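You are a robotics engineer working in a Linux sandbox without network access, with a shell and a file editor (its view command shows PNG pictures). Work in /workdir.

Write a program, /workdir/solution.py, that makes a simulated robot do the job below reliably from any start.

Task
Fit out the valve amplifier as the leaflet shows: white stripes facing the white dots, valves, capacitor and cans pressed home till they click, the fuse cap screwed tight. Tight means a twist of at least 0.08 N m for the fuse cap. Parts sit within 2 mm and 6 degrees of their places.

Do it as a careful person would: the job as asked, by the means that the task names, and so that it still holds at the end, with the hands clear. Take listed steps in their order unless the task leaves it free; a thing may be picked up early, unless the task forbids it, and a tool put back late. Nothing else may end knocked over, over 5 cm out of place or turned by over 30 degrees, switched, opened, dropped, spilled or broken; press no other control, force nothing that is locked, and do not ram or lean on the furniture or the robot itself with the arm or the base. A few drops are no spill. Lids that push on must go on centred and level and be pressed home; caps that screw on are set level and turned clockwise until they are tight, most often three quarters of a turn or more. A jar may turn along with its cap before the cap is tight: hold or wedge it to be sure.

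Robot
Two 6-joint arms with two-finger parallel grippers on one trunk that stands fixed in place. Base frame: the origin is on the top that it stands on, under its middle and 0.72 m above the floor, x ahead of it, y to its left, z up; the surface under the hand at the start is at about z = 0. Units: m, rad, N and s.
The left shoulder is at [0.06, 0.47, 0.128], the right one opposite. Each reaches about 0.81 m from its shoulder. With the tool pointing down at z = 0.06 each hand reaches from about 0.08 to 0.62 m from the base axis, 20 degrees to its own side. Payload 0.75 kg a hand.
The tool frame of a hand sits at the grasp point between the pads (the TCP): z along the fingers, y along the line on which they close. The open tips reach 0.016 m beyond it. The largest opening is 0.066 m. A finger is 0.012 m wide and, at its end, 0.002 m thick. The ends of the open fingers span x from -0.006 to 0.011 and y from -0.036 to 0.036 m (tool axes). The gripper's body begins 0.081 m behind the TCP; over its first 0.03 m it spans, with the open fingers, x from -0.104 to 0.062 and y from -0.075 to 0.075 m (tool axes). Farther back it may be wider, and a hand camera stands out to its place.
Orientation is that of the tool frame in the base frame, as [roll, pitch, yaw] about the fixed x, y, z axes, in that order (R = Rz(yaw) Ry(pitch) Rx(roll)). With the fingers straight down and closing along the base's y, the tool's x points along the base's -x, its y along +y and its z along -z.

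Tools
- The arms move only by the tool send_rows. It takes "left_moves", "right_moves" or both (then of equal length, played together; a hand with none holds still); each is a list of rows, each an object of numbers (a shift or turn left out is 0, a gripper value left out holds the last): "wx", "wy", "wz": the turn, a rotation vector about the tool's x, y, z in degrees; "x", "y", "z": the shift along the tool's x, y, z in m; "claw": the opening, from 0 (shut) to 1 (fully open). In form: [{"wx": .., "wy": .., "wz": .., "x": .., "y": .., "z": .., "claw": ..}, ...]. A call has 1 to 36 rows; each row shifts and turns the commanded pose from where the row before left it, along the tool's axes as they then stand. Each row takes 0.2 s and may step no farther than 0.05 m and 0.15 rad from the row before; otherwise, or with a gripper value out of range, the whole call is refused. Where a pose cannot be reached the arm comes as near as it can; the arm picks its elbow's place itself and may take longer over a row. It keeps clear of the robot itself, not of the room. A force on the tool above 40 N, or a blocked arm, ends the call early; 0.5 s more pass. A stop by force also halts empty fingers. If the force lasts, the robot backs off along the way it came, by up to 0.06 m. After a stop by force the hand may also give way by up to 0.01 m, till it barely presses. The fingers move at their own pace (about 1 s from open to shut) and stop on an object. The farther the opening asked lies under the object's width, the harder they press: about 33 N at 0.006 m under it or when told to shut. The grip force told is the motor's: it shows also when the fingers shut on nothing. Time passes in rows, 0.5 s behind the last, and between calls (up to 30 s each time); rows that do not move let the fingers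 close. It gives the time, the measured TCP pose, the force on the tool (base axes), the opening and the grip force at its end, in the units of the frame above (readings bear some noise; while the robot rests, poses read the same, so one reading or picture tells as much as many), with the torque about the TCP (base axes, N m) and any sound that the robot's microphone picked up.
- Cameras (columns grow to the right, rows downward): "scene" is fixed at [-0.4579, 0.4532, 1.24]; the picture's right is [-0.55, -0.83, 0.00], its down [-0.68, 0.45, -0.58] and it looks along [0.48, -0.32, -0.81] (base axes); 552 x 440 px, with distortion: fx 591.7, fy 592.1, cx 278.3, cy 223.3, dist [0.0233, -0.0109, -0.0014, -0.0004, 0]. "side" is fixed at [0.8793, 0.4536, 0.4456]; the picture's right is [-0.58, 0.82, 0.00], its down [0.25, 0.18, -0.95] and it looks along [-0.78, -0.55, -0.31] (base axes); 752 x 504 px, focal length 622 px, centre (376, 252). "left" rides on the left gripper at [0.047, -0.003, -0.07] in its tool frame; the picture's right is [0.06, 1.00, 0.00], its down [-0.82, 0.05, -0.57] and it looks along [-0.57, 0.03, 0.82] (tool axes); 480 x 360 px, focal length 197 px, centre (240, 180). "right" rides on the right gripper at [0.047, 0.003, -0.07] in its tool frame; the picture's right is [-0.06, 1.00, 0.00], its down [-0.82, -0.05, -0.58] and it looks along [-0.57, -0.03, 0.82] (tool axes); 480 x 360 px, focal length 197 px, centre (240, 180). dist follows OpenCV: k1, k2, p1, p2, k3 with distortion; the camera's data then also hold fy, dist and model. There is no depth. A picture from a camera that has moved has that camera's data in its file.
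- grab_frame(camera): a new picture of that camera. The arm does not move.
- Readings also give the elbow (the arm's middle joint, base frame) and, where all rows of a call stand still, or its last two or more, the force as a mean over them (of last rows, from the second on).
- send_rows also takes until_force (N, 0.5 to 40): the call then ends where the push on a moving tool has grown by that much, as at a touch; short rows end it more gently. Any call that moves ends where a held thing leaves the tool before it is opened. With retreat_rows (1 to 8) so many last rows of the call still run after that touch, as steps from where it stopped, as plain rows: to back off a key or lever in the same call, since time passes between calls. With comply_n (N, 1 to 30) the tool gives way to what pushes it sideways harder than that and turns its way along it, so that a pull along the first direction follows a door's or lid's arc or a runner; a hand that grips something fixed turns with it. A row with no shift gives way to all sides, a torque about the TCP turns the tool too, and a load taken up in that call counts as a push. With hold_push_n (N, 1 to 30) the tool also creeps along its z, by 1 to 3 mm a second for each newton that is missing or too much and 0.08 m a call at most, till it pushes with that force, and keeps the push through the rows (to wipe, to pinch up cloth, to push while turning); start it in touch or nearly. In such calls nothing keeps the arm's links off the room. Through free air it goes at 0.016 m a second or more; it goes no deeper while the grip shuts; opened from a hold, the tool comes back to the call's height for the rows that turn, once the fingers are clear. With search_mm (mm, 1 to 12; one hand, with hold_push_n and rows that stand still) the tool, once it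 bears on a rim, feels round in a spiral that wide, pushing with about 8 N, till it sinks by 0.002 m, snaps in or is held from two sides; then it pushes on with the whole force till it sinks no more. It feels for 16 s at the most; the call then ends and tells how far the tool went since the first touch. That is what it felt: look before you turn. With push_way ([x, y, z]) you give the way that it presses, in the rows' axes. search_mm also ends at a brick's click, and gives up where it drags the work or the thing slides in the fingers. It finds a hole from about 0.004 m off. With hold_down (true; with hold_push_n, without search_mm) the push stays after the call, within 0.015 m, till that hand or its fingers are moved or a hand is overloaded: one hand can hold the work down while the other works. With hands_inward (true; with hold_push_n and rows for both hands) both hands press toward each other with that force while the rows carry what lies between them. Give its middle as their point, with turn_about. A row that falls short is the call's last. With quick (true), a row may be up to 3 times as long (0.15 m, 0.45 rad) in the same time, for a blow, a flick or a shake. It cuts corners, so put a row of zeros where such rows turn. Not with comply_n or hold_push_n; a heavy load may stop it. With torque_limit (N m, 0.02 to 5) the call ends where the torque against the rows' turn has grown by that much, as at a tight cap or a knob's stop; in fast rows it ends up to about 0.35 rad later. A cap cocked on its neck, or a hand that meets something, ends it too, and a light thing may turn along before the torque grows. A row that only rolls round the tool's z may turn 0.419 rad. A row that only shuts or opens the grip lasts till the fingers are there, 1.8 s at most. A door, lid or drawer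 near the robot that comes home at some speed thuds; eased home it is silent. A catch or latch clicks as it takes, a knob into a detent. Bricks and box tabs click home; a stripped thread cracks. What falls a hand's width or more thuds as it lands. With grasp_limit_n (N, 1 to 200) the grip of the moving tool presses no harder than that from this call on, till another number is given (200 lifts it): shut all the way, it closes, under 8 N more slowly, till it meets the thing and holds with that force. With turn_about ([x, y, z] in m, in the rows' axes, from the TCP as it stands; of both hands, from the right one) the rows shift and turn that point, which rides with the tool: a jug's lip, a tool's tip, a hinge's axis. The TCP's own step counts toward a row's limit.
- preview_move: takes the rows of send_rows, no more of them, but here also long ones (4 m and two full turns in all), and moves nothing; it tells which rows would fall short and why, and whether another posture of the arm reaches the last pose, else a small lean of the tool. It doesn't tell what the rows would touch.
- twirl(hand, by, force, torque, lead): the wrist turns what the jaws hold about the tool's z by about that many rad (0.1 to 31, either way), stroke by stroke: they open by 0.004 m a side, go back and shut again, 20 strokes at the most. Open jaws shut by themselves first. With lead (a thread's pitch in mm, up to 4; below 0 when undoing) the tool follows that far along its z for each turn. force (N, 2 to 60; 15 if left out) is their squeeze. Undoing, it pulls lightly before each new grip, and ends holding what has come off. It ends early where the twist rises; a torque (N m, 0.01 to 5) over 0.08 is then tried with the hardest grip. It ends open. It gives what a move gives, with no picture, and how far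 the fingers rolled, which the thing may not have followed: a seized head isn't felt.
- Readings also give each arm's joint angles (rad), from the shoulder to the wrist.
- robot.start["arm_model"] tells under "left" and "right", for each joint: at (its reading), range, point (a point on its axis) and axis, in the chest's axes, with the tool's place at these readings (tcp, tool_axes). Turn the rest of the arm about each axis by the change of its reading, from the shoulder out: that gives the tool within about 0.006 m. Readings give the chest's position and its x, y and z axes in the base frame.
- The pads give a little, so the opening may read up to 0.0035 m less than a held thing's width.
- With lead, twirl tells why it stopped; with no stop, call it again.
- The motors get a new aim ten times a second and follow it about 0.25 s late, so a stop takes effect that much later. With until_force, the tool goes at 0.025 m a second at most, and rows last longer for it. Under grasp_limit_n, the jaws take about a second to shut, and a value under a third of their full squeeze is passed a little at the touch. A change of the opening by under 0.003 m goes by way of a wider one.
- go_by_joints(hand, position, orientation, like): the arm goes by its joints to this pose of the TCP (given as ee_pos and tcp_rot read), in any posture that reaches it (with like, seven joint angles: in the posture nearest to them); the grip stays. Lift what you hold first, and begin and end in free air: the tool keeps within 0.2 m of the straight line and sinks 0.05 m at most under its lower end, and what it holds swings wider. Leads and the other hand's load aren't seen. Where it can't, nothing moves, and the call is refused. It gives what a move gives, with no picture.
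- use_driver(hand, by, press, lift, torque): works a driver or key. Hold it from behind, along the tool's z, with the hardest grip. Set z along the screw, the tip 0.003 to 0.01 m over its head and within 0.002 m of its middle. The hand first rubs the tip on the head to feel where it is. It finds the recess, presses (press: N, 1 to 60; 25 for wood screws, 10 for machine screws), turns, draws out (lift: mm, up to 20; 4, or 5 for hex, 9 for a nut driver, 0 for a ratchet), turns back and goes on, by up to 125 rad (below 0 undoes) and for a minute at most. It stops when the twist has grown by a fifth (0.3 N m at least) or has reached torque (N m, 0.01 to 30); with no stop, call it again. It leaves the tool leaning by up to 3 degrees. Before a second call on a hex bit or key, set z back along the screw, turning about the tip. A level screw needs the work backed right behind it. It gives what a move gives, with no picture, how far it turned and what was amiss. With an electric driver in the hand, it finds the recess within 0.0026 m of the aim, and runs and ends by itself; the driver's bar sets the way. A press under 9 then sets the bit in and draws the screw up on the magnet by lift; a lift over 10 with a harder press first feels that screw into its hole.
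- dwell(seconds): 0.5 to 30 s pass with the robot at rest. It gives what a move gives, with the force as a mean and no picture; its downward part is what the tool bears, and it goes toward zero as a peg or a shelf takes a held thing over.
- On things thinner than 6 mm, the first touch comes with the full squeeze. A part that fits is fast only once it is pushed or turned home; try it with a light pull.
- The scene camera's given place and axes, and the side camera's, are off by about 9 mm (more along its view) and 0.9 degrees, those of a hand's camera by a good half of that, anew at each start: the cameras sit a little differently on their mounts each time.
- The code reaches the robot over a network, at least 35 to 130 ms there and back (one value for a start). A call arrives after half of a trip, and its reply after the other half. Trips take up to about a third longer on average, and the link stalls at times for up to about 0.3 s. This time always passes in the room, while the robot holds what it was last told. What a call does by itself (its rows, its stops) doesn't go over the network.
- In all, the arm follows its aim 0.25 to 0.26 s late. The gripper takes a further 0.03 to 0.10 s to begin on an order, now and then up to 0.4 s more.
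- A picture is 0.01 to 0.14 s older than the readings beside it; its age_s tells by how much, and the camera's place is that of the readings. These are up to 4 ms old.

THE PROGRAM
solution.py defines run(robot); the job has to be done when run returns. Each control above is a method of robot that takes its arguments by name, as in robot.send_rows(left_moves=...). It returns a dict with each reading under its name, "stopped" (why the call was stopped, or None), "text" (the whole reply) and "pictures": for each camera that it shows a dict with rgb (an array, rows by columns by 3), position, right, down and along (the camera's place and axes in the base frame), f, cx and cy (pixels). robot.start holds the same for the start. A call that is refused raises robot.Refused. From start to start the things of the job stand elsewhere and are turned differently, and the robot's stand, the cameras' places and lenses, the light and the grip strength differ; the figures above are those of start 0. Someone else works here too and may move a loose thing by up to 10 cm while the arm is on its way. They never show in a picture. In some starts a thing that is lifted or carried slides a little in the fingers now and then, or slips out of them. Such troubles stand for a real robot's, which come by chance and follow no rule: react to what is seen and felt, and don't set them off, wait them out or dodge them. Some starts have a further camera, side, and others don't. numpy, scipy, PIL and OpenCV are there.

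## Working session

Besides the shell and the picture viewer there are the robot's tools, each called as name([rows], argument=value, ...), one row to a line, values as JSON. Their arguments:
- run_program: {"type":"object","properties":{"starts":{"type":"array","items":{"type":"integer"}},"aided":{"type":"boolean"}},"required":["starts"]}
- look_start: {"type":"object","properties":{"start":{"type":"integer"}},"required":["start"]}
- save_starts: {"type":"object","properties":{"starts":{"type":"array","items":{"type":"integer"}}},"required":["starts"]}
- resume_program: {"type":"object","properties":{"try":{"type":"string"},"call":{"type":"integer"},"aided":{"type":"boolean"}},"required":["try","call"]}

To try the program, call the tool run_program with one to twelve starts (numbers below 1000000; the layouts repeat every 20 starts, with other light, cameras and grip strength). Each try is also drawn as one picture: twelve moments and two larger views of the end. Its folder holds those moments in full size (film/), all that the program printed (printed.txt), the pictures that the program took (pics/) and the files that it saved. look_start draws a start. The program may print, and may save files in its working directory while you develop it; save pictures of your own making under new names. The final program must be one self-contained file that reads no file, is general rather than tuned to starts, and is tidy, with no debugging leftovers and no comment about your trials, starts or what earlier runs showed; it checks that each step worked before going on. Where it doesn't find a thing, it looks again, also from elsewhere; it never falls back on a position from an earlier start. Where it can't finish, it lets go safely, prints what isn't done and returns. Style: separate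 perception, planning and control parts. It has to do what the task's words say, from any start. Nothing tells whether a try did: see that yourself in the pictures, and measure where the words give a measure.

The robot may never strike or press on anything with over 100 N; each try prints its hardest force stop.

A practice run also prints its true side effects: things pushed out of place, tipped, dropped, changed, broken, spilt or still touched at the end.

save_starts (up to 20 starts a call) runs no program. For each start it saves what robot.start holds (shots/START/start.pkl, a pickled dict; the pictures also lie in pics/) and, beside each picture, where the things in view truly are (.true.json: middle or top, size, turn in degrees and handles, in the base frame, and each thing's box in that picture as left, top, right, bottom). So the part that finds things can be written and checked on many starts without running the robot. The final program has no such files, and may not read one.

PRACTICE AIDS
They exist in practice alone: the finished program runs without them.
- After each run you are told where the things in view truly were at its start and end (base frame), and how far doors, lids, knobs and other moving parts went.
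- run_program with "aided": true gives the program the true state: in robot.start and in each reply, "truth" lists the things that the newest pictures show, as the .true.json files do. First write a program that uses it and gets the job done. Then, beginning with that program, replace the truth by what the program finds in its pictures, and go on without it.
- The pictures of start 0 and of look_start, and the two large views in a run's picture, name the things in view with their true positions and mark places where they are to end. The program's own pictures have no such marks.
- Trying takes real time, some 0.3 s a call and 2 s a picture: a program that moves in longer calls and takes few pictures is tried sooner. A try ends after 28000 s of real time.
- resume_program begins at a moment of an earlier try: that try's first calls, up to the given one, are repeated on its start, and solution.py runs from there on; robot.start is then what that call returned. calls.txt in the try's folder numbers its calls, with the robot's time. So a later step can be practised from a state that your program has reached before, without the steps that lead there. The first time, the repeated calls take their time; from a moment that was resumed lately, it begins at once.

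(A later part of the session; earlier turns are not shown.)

run_program(starts=[1,6,9,11,16,19], aided=true)

```text
start 1: the program ran to its end; ended at 429 s after 297 calls; force stops 0; side effects: none; picture: runs/043_start1/film.png
truly, at the start (base frame, m): amplifier chassis middle [0.193, 0.006, 0.058], turned -81.0 degrees; ceramic fuse middle [0.186, 0.253, 0.025], turned -93.0 degrees; rectifier valve middle [0.325, 0.326, 0.059], turned -53.0 degrees; output valve middle [0.321, 0.246, 0.056], turned -148.0 degrees; output valve middle [0.258, 0.33, 0.056], turned -68.0 degrees; smoothing capacitor middle [0.254, 0.25, 0.038], turned -93.0 degrees; fuse cap middle [0.19, 0.333, 0.022], turned -93.0 degrees; preamp valve middle [0.196, -0.24, 0.037], turned -93.0 degrees; preamp valve middle [0.262, -0.244, 0.037], turned -93.0 degrees; preamp valve middle [0.328, -0.247, 0.037], turned -93.0 degrees; screening can middle [0.192, -0.308, 0.041], turned -93.0 degrees; screening can middle [0.258, -0.312, 0.041], turned -93.0 degrees; screening can middle [0.324, -0.315, 0.041], turned -93.0 degrees; large valve board middle [0.256, 0.29, 0.012], turned -93.0 degrees; small valve board middle [0.26, -0.278, 0.009], turned -93.0 degrees; amplifier leaflet middle [0.499, -0.418, 0.133], turned -85.0 degrees
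truly, at the end (base frame, m): amplifier chassis middle [0.193, 0.006, 0.058], turned -81.0 degrees; ceramic fuse middle [0.184, 0.254, 0.025], turned -92.0 degrees; rectifier valve middle [0.224, 0.068, 0.106], turned -81.0 degrees; output valve middle [0.233, 0.012, 0.103], turned -81.0 degrees; output valve middle [0.241, -0.043, 0.103], turned -81.0 degrees; smoothing capacitor middle [0.253, 0.251, 0.038], turned -93.0 degrees; fuse cap middle [0.188, 0.334, 0.022], turned -93.0 degrees; preamp valve middle [0.196, -0.24, 0.037], turned -93.0 degrees; preamp valve middle [0.262, -0.244, 0.037], turned -93.0 degrees; preamp valve middle [0.328, -0.247, 0.037], turned -93.0 degrees; screening can middle [0.192, -0.308, 0.041], turned -93.0 degrees; screening can middle [0.258, -0.312, 0.041], turned -93.0 degrees; screening can middle [0.324, -0.315, 0.041], turned -93.0 degrees; large valve board middle [0.254, 0.291, 0.012], turned -92.0 degrees; small valve board middle [0.26, -0.278, 0.009], turned -93.0 degrees; amplifier leaflet middle [0.499, -0.418, 0.133], turned -85.0 degrees
Setback: slipped.
rectifier ok t159
Setback: slipped.
middle output valve ok t334
right output valve ok t424

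start 6: the program ran to its end; ended at 594 s after 397 calls; force stops 0; side effects: none; picture: runs/043_start6/film.png
truly, at the start (base frame, m): amplifier chassis middle [0.256, 0.002, 0.058], turned -81.0 degrees; ceramic fuse middle [0.181, 0.242, 0.025], turned -87.0 degrees; rectifier valve middle [0.312, 0.329, 0.059], turned -47.0 degrees; output valve middle [0.317, 0.249, 0.056], turned -142.0 degrees; output valve middle [0.244, 0.325, 0.056], turned -62.0 degrees; smoothing capacitor middle [0.249, 0.246, 0.038], turned -87.0 degrees; fuse cap middle [0.176, 0.322, 0.022], turned -87.0 degrees; preamp valve middle [0.194, -0.236, 0.037], turned -90.0 degrees; preamp valve middle [0.26, -0.236, 0.037], turned -90.0 degrees; preamp valve middle [0.326, -0.236, 0.037], turned -90.0 degrees; screening can middle [0.194, -0.304, 0.041], turned -90.0 degrees; screening can middle [0.26, -0.304, 0.041], turned -90.0 degrees; screening can middle [0.326, -0.304, 0.041], turned -90.0 degrees; small valve board middle [0.26, -0.27, 0.009], turned -90.0 degrees; large valve board middle [0.247, 0.285, 0.012], turned -87.0 degrees; amplifier leaflet middle [0.487, -0.461, 0.133], turned -88.0 degrees
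truly, at the end (base frame, m): amplifier chassis middle [0.256, 0.002, 0.058], turned -81.0 degrees; ceramic fuse middle [0.18, 0.242, 0.025], turned -85.0 degrees; rectifier valve middle [0.287, 0.063, 0.106], turned -81.0 degrees; output valve middle [0.295, 0.008, 0.103], turned -82.0 degrees; output valve middle [0.304, -0.048, 0.103], turned -82.0 degrees; smoothing capacitor middle [0.248, 0.248, 0.038], turned -86.0 degrees; fuse cap middle [0.174, 0.322, 0.022], turned -86.0 degrees; preamp valve middle [0.194, -0.236, 0.037], turned -90.0 degrees; preamp valve middle [0.26, -0.236, 0.037], turned -90.0 degrees; preamp valve middle [0.326, -0.236, 0.037], turned -90.0 degrees; screening can middle [0.194, -0.304, 0.041], turned -90.0 degrees; screening can middle [0.26, -0.304, 0.041], turned -90.0 degrees; screening can middle [0.326, -0.304, 0.041], turned -90.0 degrees; large valve board middle [0.245, 0.287, 0.012], turned -86.0 degrees; small valve board middle [0.26, -0.27, 0.009], turned -90.0 degrees; amplifier leaflet middle [0.487, -0.461, 0.133], turned -88.0 degrees
Setback: the rectifier isn't in the fingers.
Setback: slipped.
rectifier ok t293
Setback: slipped.
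middle output valve ok t507
right output valve ok t589

start 9: the program ran to its end; ended at 573 s after 305 calls; force stops 7, the hardest at 54 N; side effects: none; picture: runs/043_start9/film.png
truly, at the start (base frame, m): amplifier chassis middle [0.19, -0.046, 0.058], turned -85.0 degrees; ceramic fuse middle [0.192, 0.19, 0.025], turned -90.0 degrees; rectifier valve middle [0.328, 0.27, 0.059], turned -50.0 degrees; output valve middle [0.328, 0.19, 0.056], turned -145.0 degrees; output valve middle [0.26, 0.27, 0.056], turned -65.0 degrees; smoothing capacitor middle [0.26, 0.19, 0.038], turned -90.0 degrees; fuse cap middle [0.192, 0.27, 0.022], turned -90.0 degrees; preamp valve middle [0.212, -0.298, 0.037], turned -92.0 degrees; preamp valve middle [0.278, -0.3, 0.037], turned -92.0 degrees; preamp valve middle [0.344, -0.302, 0.037], turned -92.0 degrees; screening can middle [0.21, -0.366, 0.041], turned -92.0 degrees; screening can middle [0.276, -0.368, 0.041], turned -92.0 degrees; screening can middle [0.342, -0.37, 0.041], turned -92.0 degrees; small valve board middle [0.277, -0.334, 0.009], turned -92.0 degrees; large valve board middle [0.26, 0.23, 0.012], turned -90.0 degrees; amplifier leaflet middle [0.514, -0.428, 0.133], turned -92.0 degrees
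truly, at the end (base frame, m): amplifier chassis middle [0.19, -0.046, 0.058], turned -85.0 degrees; ceramic fuse middle [0.191, 0.191, 0.025], turned -89.0 degrees; rectifier valve middle [0.308, 0.376, 0.018], turned -50.0 degrees; output valve middle [0.23, -0.042, 0.103], turned -85.0 degrees; output valve middle [0.235, -0.098, 0.103], turned -85.0 degrees; smoothing capacitor middle [0.259, 0.192, 0.038], turned -89.0 degrees; fuse cap middle [0.189, 0.271, 0.022], turned -89.0 degrees; preamp valve middle [0.212, -0.298, 0.037], turned -92.0 degrees; preamp valve middle [0.278, -0.3, 0.037], turned -92.0 degrees; preamp valve middle [0.344, -0.302, 0.037], turned -92.0 degrees; screening can middle [0.21, -0.366, 0.041], turned -92.0 degrees; screening can middle [0.276, -0.368, 0.041], turned -92.0 degrees; screening can middle [0.342, -0.37, 0.041], turned -92.0 degrees; small valve board middle [0.277, -0.334, 0.009], turned -92.0 degrees; large valve board middle [0.258, 0.232, 0.012], turned -89.0 degrees; amplifier leaflet middle [0.514, -0.428, 0.133], turned -92.0 degrees
Setback: slipped.
Setback: stopped in row 4 (left hand): the force on the tool passed its limit at 47 N (the readings are from after the stop); the commanded pose is now the measured one.
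Setback: stopped in row 4 (left hand): the force on the tool passed its limit at 46 N (the readings are from after the stop); the commanded pose is now the measured one.
Setback: stopped in row 3 (left hand): the force on the tool passed its limit at 54 N (the readings are from after the stop); the commanded pose is now the measured one.
Setback: stopped in row 3 (left hand): the force on the tool passed its limit at 42 N (the readings are from after the stop); the commanded pose is now the measured one.
Setback: stopped in row 3 (left hand): the force on the tool passed its limit at 50 N (the readings are from after the stop); the commanded pose is now the measured one.
Setback: stopped in row 5 (left hand): the force on the tool passed its limit at 54 N (the readings are from after the stop); the commanded pose is now the measured one.
Setback: stopped in row 4 (left hand): the force on the tool passed its limit at 54 N (the readings are from after the stop); the commanded pose is now the measured one.
rectifier undone t348
Setback: slipped.
middle output valve ok t486
right output valve ok t569

start 11: the program ran to its end; ended at 527 s after 360 calls; force stops 1, the hardest at 40 N; side effects: none; picture: runs/043_start11/film.png
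truly, at the start (base frame, m): amplifier chassis middle [0.256, -0.002, 0.058], turned -85.0 degrees; ceramic fuse middle [0.189, 0.254, 0.025], turned -94.0 degrees; rectifier valve middle [0.331, 0.324, 0.059], turned -54.0 degrees; output valve middle [0.325, 0.244, 0.056], turned -149.0 degrees; output valve middle [0.263, 0.329, 0.056], turned -69.0 degrees; smoothing capacitor middle [0.257, 0.249, 0.038], turned -94.0 degrees; fuse cap middle [0.195, 0.334, 0.022], turned -94.0 degrees; preamp valve middle [0.204, -0.244, 0.037], turned -99.0 degrees; preamp valve middle [0.269, -0.255, 0.037], turned -99.0 degrees; preamp valve middle [0.334, -0.266, 0.037], turned -99.0 degrees; screening can middle [0.193, -0.311, 0.041], turned -99.0 degrees; screening can middle [0.258, -0.322, 0.041], turned -99.0 degrees; screening can middle [0.323, -0.333, 0.041], turned -99.0 degrees; small valve board middle [0.263, -0.288, 0.009], turned -99.0 degrees; large valve board middle [0.26, 0.289, 0.012], turned -94.0 degrees; amplifier leaflet middle [0.499, -0.456, 0.133], turned -92.0 degrees
truly, at the end (base frame, m): amplifier chassis middle [0.256, -0.002, 0.058], turned -85.0 degrees; ceramic fuse middle [0.185, 0.256, 0.025], turned -93.0 degrees; rectifier valve middle [0.291, 0.058, 0.106], turned -85.0 degrees; output valve middle [0.296, 0.002, 0.103], turned -85.0 degrees; output valve middle [0.301, -0.054, 0.103], turned -85.0 degrees; smoothing capacitor middle [0.254, 0.252, 0.038], turned -96.0 degrees; fuse cap middle [0.19, 0.336, 0.022], turned -94.0 degrees; preamp valve middle [0.204, -0.244, 0.037], turned -99.0 degrees; preamp valve middle [0.269, -0.255, 0.037], turned -99.0 degrees; preamp valve middle [0.334, -0.266, 0.037], turned -99.0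 degrees; screening can middle [0.193, -0.311, 0.041], turned -99.0 degrees; screening can middle [0.258, -0.322, 0.041], turned -99.0 degrees; screening can middle [0.323, -0.333, 0.041], turned -99.0 degrees; small valve board middle [0.263, -0.288, 0.009], turned -99.0 degrees; large valve board middle [0.256, 0.292, 0.012], turned -93.0 degrees; amplifier leaflet middle [0.499, -0.456, 0.133], turned -92.0 degrees
Setback: slipped.
rectifier ok t243
Setback: slipped.
middle output valve ok t434
right output valve ok t522

start 16: the program ran to its end; ended at 1298 s after 622 calls; force stops 0; side effects: none; picture: runs/043_start16/film.png
truly, at the start (base frame, m): amplifier chassis middle [0.219, 0.008, 0.058], turned -99.0 degrees; ceramic fuse middle [0.193, 0.25, 0.025], turned -87.0 degrees; rectifier valve middle [0.324, 0.338, 0.059], turned -47.0 degrees; output valve middle [0.329, 0.258, 0.056], turned -142.0 degrees; output valve middle [0.256, 0.334, 0.056], turned -62.0 degrees; smoothing capacitor middle [0.261, 0.254, 0.038], turned -87.0 degrees; fuse cap middle [0.188, 0.329, 0.022], turned -87.0 degrees; preamp valve middle [0.207, -0.243, 0.037], turned -101.0 degrees; preamp valve middle [0.271, -0.256, 0.037], turned -101.0 degrees; preamp valve middle [0.336, -0.269, 0.037], turned -101.0 degrees; screening can middle [0.193, -0.31, 0.041], turned -101.0 degrees; screening can middle [0.258, -0.323, 0.041], turned -101.0 degrees; screening can middle [0.323, -0.336, 0.041], turned -101.0 degrees; small valve board middle [0.265, -0.29, 0.009], turned -101.0 degrees; large valve board middle [0.258, 0.294, 0.012], turned -87.0 degrees; amplifier leaflet middle [0.499, -0.389, 0.133], turned -90.0 degrees
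truly, at the end (base frame, m): amplifier chassis middle [0.219, 0.008, 0.058], turned -99.0 degrees; ceramic fuse middle [0.192, 0.25, 0.025], turned -87.0 degrees; rectifier valve middle [0.268, 0.056, 0.106], turned -100.0 degrees; output valve middle [0.259, 0.001, 0.103], turned -100.0 degrees; output valve middle [0.25, -0.054, 0.103], turned -99.0 degrees; smoothing capacitor middle [0.26, 0.254, 0.038], turned -87.0 degrees; fuse cap middle [0.187, 0.33, 0.022], turned -87.0 degrees; preamp valve middle [0.207, -0.243, 0.037], turned -101.0 degrees; preamp valve middle [0.271, -0.256, 0.037], turned -101.0 degrees; preamp valve middle [0.336, -0.269, 0.037], turned -101.0 degrees; screening can middle [0.193, -0.31, 0.041], turned -101.0 degrees; screening can middle [0.258, -0.323, 0.041], turned -101.0 degrees; screening can middle [0.323, -0.336, 0.041], turned -101.0 degrees; large valve board middle [0.257, 0.294, 0.012], turned -87.0 degrees; small valve board middle [0.265, -0.29, 0.009], turned -101.0 degrees; amplifier leaflet middle [0.499, -0.389, 0.133], turned -90.0 degrees
Setback: slipped.
Setback: the rectifier can't be found.
Setback: the rectifier isn't where it was.
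Setback: the rectifier isn't where it was.
Setback: the rectifier can't be found.
rectifier ok t936
Setback: slipped.
middle output valve ok t1116
Setback: the output valve isn't where it was.
right output valve ok t1293

start 19: the program ran to its end; ended at 435 s after 377 calls; force stops 0; side effects: none; picture: runs/043_start19/film.png
truly, at the start (base frame, m): amplifier chassis middle [0.21, 0.0, 0.058], turned -105.0 degrees; ceramic fuse middle [0.188, 0.241, 0.025], turned -91.0 degrees; rectifier valve middle [0.324, 0.319, 0.059], turned -51.0 degrees; output valve middle [0.324, 0.239, 0.056], turned -146.0 degrees; output valve middle [0.256, 0.32, 0.056], turned -66.0 degrees; smoothing capacitor middle [0.256, 0.24, 0.038], turned -91.0 degrees; fuse cap middle [0.188, 0.321, 0.022], turned -91.0 degrees; preamp valve middle [0.194, -0.236, 0.037], turned -90.0 degrees; preamp valve middle [0.26, -0.236, 0.037], turned -90.0 degrees; preamp valve middle [0.326, -0.236, 0.037], turned -90.0 degrees; screening can middle [0.194, -0.304, 0.041], turned -90.0 degrees; screening can middle [0.26, -0.304, 0.041], turned -90.0 degrees; screening can middle [0.326, -0.304, 0.041], turned -90.0 degrees; small valve board middle [0.26, -0.27, 0.009], turned -90.0 degrees; large valve board middle [0.256, 0.28, 0.012], turned -91.0 degrees; amplifier leaflet middle [0.503, -0.401, 0.133], turned -95.0 degrees
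truly, at the end (base frame, m): amplifier chassis middle [0.21, 0.0, 0.058], turned -105.0 degrees; ceramic fuse middle [0.188, 0.241, 0.025], turned -91.0 degrees; rectifier valve middle [0.324, 0.319, 0.059], turned -51.0 degrees; output valve middle [0.324, 0.239, 0.056], turned -146.0 degrees; output valve middle [0.256, 0.32, 0.056], turned -66.0 degrees; smoothing capacitor middle [0.256, 0.24, 0.038], turned -91.0 degrees; fuse cap middle [0.188, 0.321, 0.022], turned -91.0 degrees; preamp valve middle [0.194, -0.236, 0.037], turned -90.0 degrees; preamp valve middle [0.26, -0.236, 0.037], turned -90.0 degrees; preamp valve middle [0.326, -0.236, 0.037], turned -90.0 degrees; screening can middle [0.194, -0.304, 0.041], turned -90.0 degrees; screening can middle [0.26, -0.304, 0.041], turned -90.0 degrees; screening can middle [0.326, -0.304, 0.041], turned -90.0 degrees; large valve board middle [0.256, 0.28, 0.012], turned -91.0 degrees; small valve board middle [0.26, -0.27, 0.009], turned -90.0 degrees; amplifier leaflet middle [0.503, -0.401, 0.133], turned -95.0 degrees
Setback: the left camera doesn't show the fingers.
Setback: the left camera doesn't show the fingers.
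Setback: the left camera doesn't show the fingers.
Setback: the left camera doesn't show the fingers.
Setback: the left camera doesn't show the fingers.
Setback: the left camera doesn't show the fingers.
Setback: the left camera doesn't show the fingers.
Setback: the left camera doesn't show the fingers.
rectifier undone t166
Setback: the left camera doesn't show the fingers.
Setback: the left camera doesn't show the fingers.
Setback: the left camera doesn't show the fingers.
Setback: the left camera doesn't show the fingers.
Setback: the left camera doesn't show the fingers.
Setback: the left camera doesn't show the fingers.
Setback: the left camera doesn't show the fingers.
Setback: the left camera doesn't show the fingers.
middle output valve undone t299
Setback: the left camera doesn't show the fingers.
Setback: the left camera doesn't show the fingers.
Setback: the left camera doesn't show the fingers.
Setback: the left camera doesn't show the fingers.
Setback: the left camera doesn't show the fingers.
Setback: the left camera doesn't show the fingers.
Setback: the left camera doesn't show the fingers.
Setback: the left camera doesn't show the fingers.
right output valve undone t432
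```

```bash
cd /workdir; grep calib runs/043_start19/log.txt; cat runs/043_start19/printed.txt | head -30; grep -h calib runs/*/log.txt | head -20; wc -l src/*
```

```text
calib 0.97 mm [1.8 2.7 8.8] deg [-0.2 -0.6 -0.6]
calib 0.24 mm [-2.9  7.9 17. ] deg [-0.2  0.5  0.9]
calib 0.32 mm [-1.8  7.6 16.2] deg [ 0.2 -0.3  1. ]
calib 0.23 mm [-2.7  8.1 16.8] deg [-0.1  0.3  1. ]
calib 0.25 mm [-2.6  7.6 16.5] deg [-0.2  0.4  0.8]
calib 0.26 mm [-2.2  7.5 16.2] deg [-0.1  0.1  0.9]
calib 0.23 mm [-2.3  7.8 16.7] deg [-0.3 -0.   1.3]
calib 0.28 mm [-2.2  7.4 16.5] deg [-0.3  0.   1. ]
calib 0.27 mm [-2.3  7.6 16.4] deg [-0.1  0.1  0.8]
calib 0.24 mm [-2.6  7.7 16.6] deg [-0.1  0.4  0.7]
calib 0.27 mm [-1.6  7.7 16.5] deg [ 0.   0.1 -0.6]
calib 0.26 mm [-2.4  7.8 16.5] deg [-0.   0.2  0.8]
calib 0.23 mm [-2.6  7.9 16.7] deg [-0.1  0.3  0.8]
calib 0.26 mm [-2.6  7.4 16.4] deg [-0.3  0.3  0.8]
calib 0.31 mm [-1.7  7.4 16. ] deg [-0.1 -0.3  1. ]
calib 0.22 mm [-2.8  7.9 16.8] deg [-0.1  0.5  0.8]
calib 0.27 mm [-2.4  7.7 16.3] deg [-0.1  0.2  0.9]
calib 0.25 mm [-2.5  7.9 16.4] deg [-0.1  0.3  0.9]
calib 0.24 mm [-2.3  7.7 16.4] deg [-0.3  0.1  1. ]
calib 0.35 mm [-2.   7.5 16.2] deg [ 0.1  0.5 -0.7]
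calib 0.29 mm [-2.   7.4 16.2] deg [-0.2 -0.1  0.9]
calib 0.23 mm [-2.4  8.2 16.9] deg [-0.1  0.1  1.1]
calib 0.33 mm [-1.7  7.9 16.4] deg [ 0.2  0.3 -0.9]
calib 0.31 mm [-1.7  7.2 16.1] deg [-0.1 -0.3  1. ]
calib 0.24 mm [-2.5  7.7 16.6] deg [-0.1  0.3  0.8]
calib 0.32 mm [-2.   7.5 16.1] deg [-0.  -0.1  1. ]
calib 0.27 mm [-2.2  7.3 16.2] deg [-0.1  0.1  0.8]
calib 0.22 mm [-2.6  7.8 16.8] deg [-0.3  0.3  1. ]
calib 0.26 mm [-2.5  7.4 16.3] deg [-0.4  0.2  1. ]
calib 0.24 mm [-2.7  7.9 16.5] deg [-0.1  0.4  0.8]
calib 0.21 mm [-2.6  8.  16.8] deg [-0.2  0.2  1.1]
calib 0.23 mm [-2.7  8.  16.9] deg [-0.2  0.4  0.7]
calib 0.23 mm [-2.6  8.  16.7] deg [-0.1  0.4  0.7]
calib 0.25 mm [-2.4  7.7 16.5] deg [0.1 0.3 0.6]
calib 0.23 mm [-2.7  7.8 16.6] deg [-0.2  0.4  0.7]
calib 0.28 mm [-1.9  7.5 16.1] deg [-0.1 -0.2  0.9]
calib 0.26 mm [-2.1  7.4 16.3] deg [-0.3 -0.   1. ]
calib 0.26 mm [-2.5  7.6 16.3] deg [-0.3  0.2  1. ]
calib 0.24 mm [-2.5  7.9 16.5] deg [-0.1  0.3  0.8]
calib 0.23 mm [-2.5  7.8 16.6] deg [-0.2  0.2  0.9]
calib 0.34 mm [-1.9  7.8 16.4] deg [ 0.2  0.4 -0.8]
calib 0.35 mm [-1.7  7.2 16. ] deg [-0.2 -0.3  0.9]
calib 0.23 mm [-2.4  8.  17. ] deg [-0.3  0.   1.3]
calib 0.29 mm [-2.3  7.4 16.3] deg [-0.2  0.1  0.9]
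calib 0.25 mm [-2.4  7.7 16.5] deg [-0.1  0.2  0.9]
calib 0.23 mm [-2.8  7.8 16.7] deg [-0.2  0.4  0.8]
calib 0.30 mm [-2.2  7.6 16.2] deg [-0.1 -0.   1. ]
calib 0.28 mm [-2.3  7.3 16. ] deg [-0.1  0.2  0.6]
calib 0.29 mm [-1.8  7.5 15.9] deg [-0.1 -0.2  1. ]
calib 0.23 mm [-2.7  7.9 17.2] deg [-0.2  0.4  0.8]
calib 0.27 mm [-2.2  7.5 16.6] deg [-0.2 -0.   1. ]
calib 0.22 mm [-2.7  8.1 17.2] deg [-0.1  0.4  0.9]
calib 0.26 mm [-2.5  7.6 16.5] deg [-0.1  0.3  0.9]
calib 0.32 mm [-1.7  7.3 15.9] deg [-0.  -0.3  0.9]
calib 0.23 mm [-2.7  7.8 16.6] deg [-0.1  0.4  0.8]
calib 0.30 mm [-1.7  7.7 16.5] deg [ 0.1  0.3 -0.7]
calib 0.28 mm [-2.2  7.5 16.4] deg [-0.   0.1  0.7]
calib 0.22 mm [-2.6  8.1 16.9] deg [-0.1  0.3  0.8]
calib 0.26 mm [-2.5  7.7 16.3] deg [-0.2  0.2  0.9]
calib 0.25 mm [-2.4  7.8 16.3] deg [-0.1  0.2  0.8]
calib 0.23 mm [-2.7  7.9 16.6] deg [-0.1  0.4  0.8]
calib 0.26 mm [-2.5  7.6 16.6] deg [-0.2  0.2  1.1]
calib 0.31 mm [-1.7  7.5 16.2] deg [ 0.  -0.4  1.1]
calib 0.23 mm [-2.7  7.8 16.8] deg [-0.2  0.3  1. ]
calib 0.23 mm [-2.5  7.7 16.7] deg [-0.3  0.1  1.2]
calib 0.32 mm [-1.6  7.5 15.9] deg [ 0.  -0.4  1.1]
calib 0.28 mm [-2.   7.6 16.3] deg [-0.1 -0.2  1.2]
calib 0.26 mm [-2.7  7.6 16.5] deg [-0.2  0.4  0.7]
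calib 0.28 mm [-2.1  7.5 16.3] deg [-0.   0.   0.8]
calib 0.23 mm [-2.5  8.  16.8] deg [-0.1  0.3  0.8]
calib 0.23 mm [-2.7  7.8 16.9] deg [-0.2  0.4  0.8]
calib 0.30 mm [-1.7  7.1 16.3] deg [-0.2 -0.3  0.9]
calib 0.24 mm [-2.5  7.7 16.7] deg [0.  0.4 0.5]
Setback: the left camera doesn't show the fingers.
Setback: the left camera doesn't show the fingers.
Setback: the left camera doesn't show the fingers.
Setback: the left camera doesn't show the fingers.
Setback: the left camera doesn't show the fingers.
Setback: the left camera doesn't show the fingers.
Setback: the left camera doesn't show the fingers.
Setback: the left camera doesn't show the fingers.
rectifier undone t166
Setback: the left camera doesn't show the fingers.
Setback: the left camera doesn't show the fingers.
Setback: the left camera doesn't show the fingers.
Setback: the left camera doesn't show the fingers.
Setback: the left camera doesn't show the fingers.
Setback: the left camera doesn't show the fingers.
Setback: the left camera doesn't show the fingers.
Setback: the left camera doesn't show the fingers.
middle output valve undone t299
Setback: the left camera doesn't show the fingers.
Setback: the left camera doesn't show the fingers.
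Setback: the left camera doesn't show the fingers.
Setback: the left camera doesn't show the fingers.
Setback: the left camera doesn't show the fingers.
Setback: the left camera doesn't show the fingers.
Setback: the left camera doesn't show the fingers.
Setback: the left camera doesn't show the fingers.
right output valve undone t432
calib 0.92 mm [4.2 1.6 1.9] deg [ 0.3 -0.4 -0.5]
calib 0.97 mm [ 1.7  4.7 -7.6] deg [ 0.3  0.1 -0.5]
calib 0.96 mm [ 0.7 -0.   3.3] deg [ 0.3 -0.   0.1]
calib 0.94 mm [-5.8  4.4 -9.5] deg [-0.   0.1 -0. ]
calib 0.88 mm [-1.3 -1.3  8.4] deg [0.1 0.3 0.7]
calib 0.94 mm [ 0.2 -0.8  2.2] deg [0.3 0.3 0.3]
calib 0.95 mm [ 0.4  0.4 -2.7] deg [ 0.2 -0.8  0.2]
calib 0.80 mm [2.1 1.9 7.7] deg [-0.   0.2  0.1]
calib 0.91 mm [-3.1  2.1 -0.8] deg [ 0.1 -0.6 -0. ]
calib 0.89 mm [-9.2 -2.8  3.9] deg [ 0.4 -0.1 -0.1]
calib 0.95 mm [ 9.8 -1.3 -5.7] deg [ 0.4  0.1 -0.3]
calib 0.90 mm [  3.8  -0.1 -10.4] deg [0.  0.3 0.1]
calib 0.94 mm [-0.3 -1.6 -1.9] deg [ 0.1 -0.1 -0.5]
calib 0.96 mm [-0.   1.8 -3.5] deg [ 0.1  0.5 -0.3]
calib 0.94 mm [-1.4 -0.2 -7.4] deg [ 0.2 -0.2 -0. ]
calib 0.80 mm [3.9 0.8 8.5] deg [0.1 0.3 0.3]
calib 0.97 mm [0.6 0.5 8.3] deg [-0.1 -0.3  0. ]
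calib 0.96 mm [ 0.6 -0.7 -5.2] deg [-0.3 -0.   0.1]
calib 0.94 mm [-0.7  1.1  8.7] deg [ 0.2 -0.9  0.2]
calib 0.90 mm [-1.9 -4.1 -1.8] deg [-0.2 -0.2 -0.4]
   76 src/10_geometry.py
   96 src/20_shapes.py
  126 src/25_models.py
  177 src/30_picture.py
  365 src/40_scene.py
  171 src/50_plan.py
  157 src/60_arm.py
  389 src/70_hand.py
  149 src/80_job.py
    6 src/90_run.py
 1712 total
```

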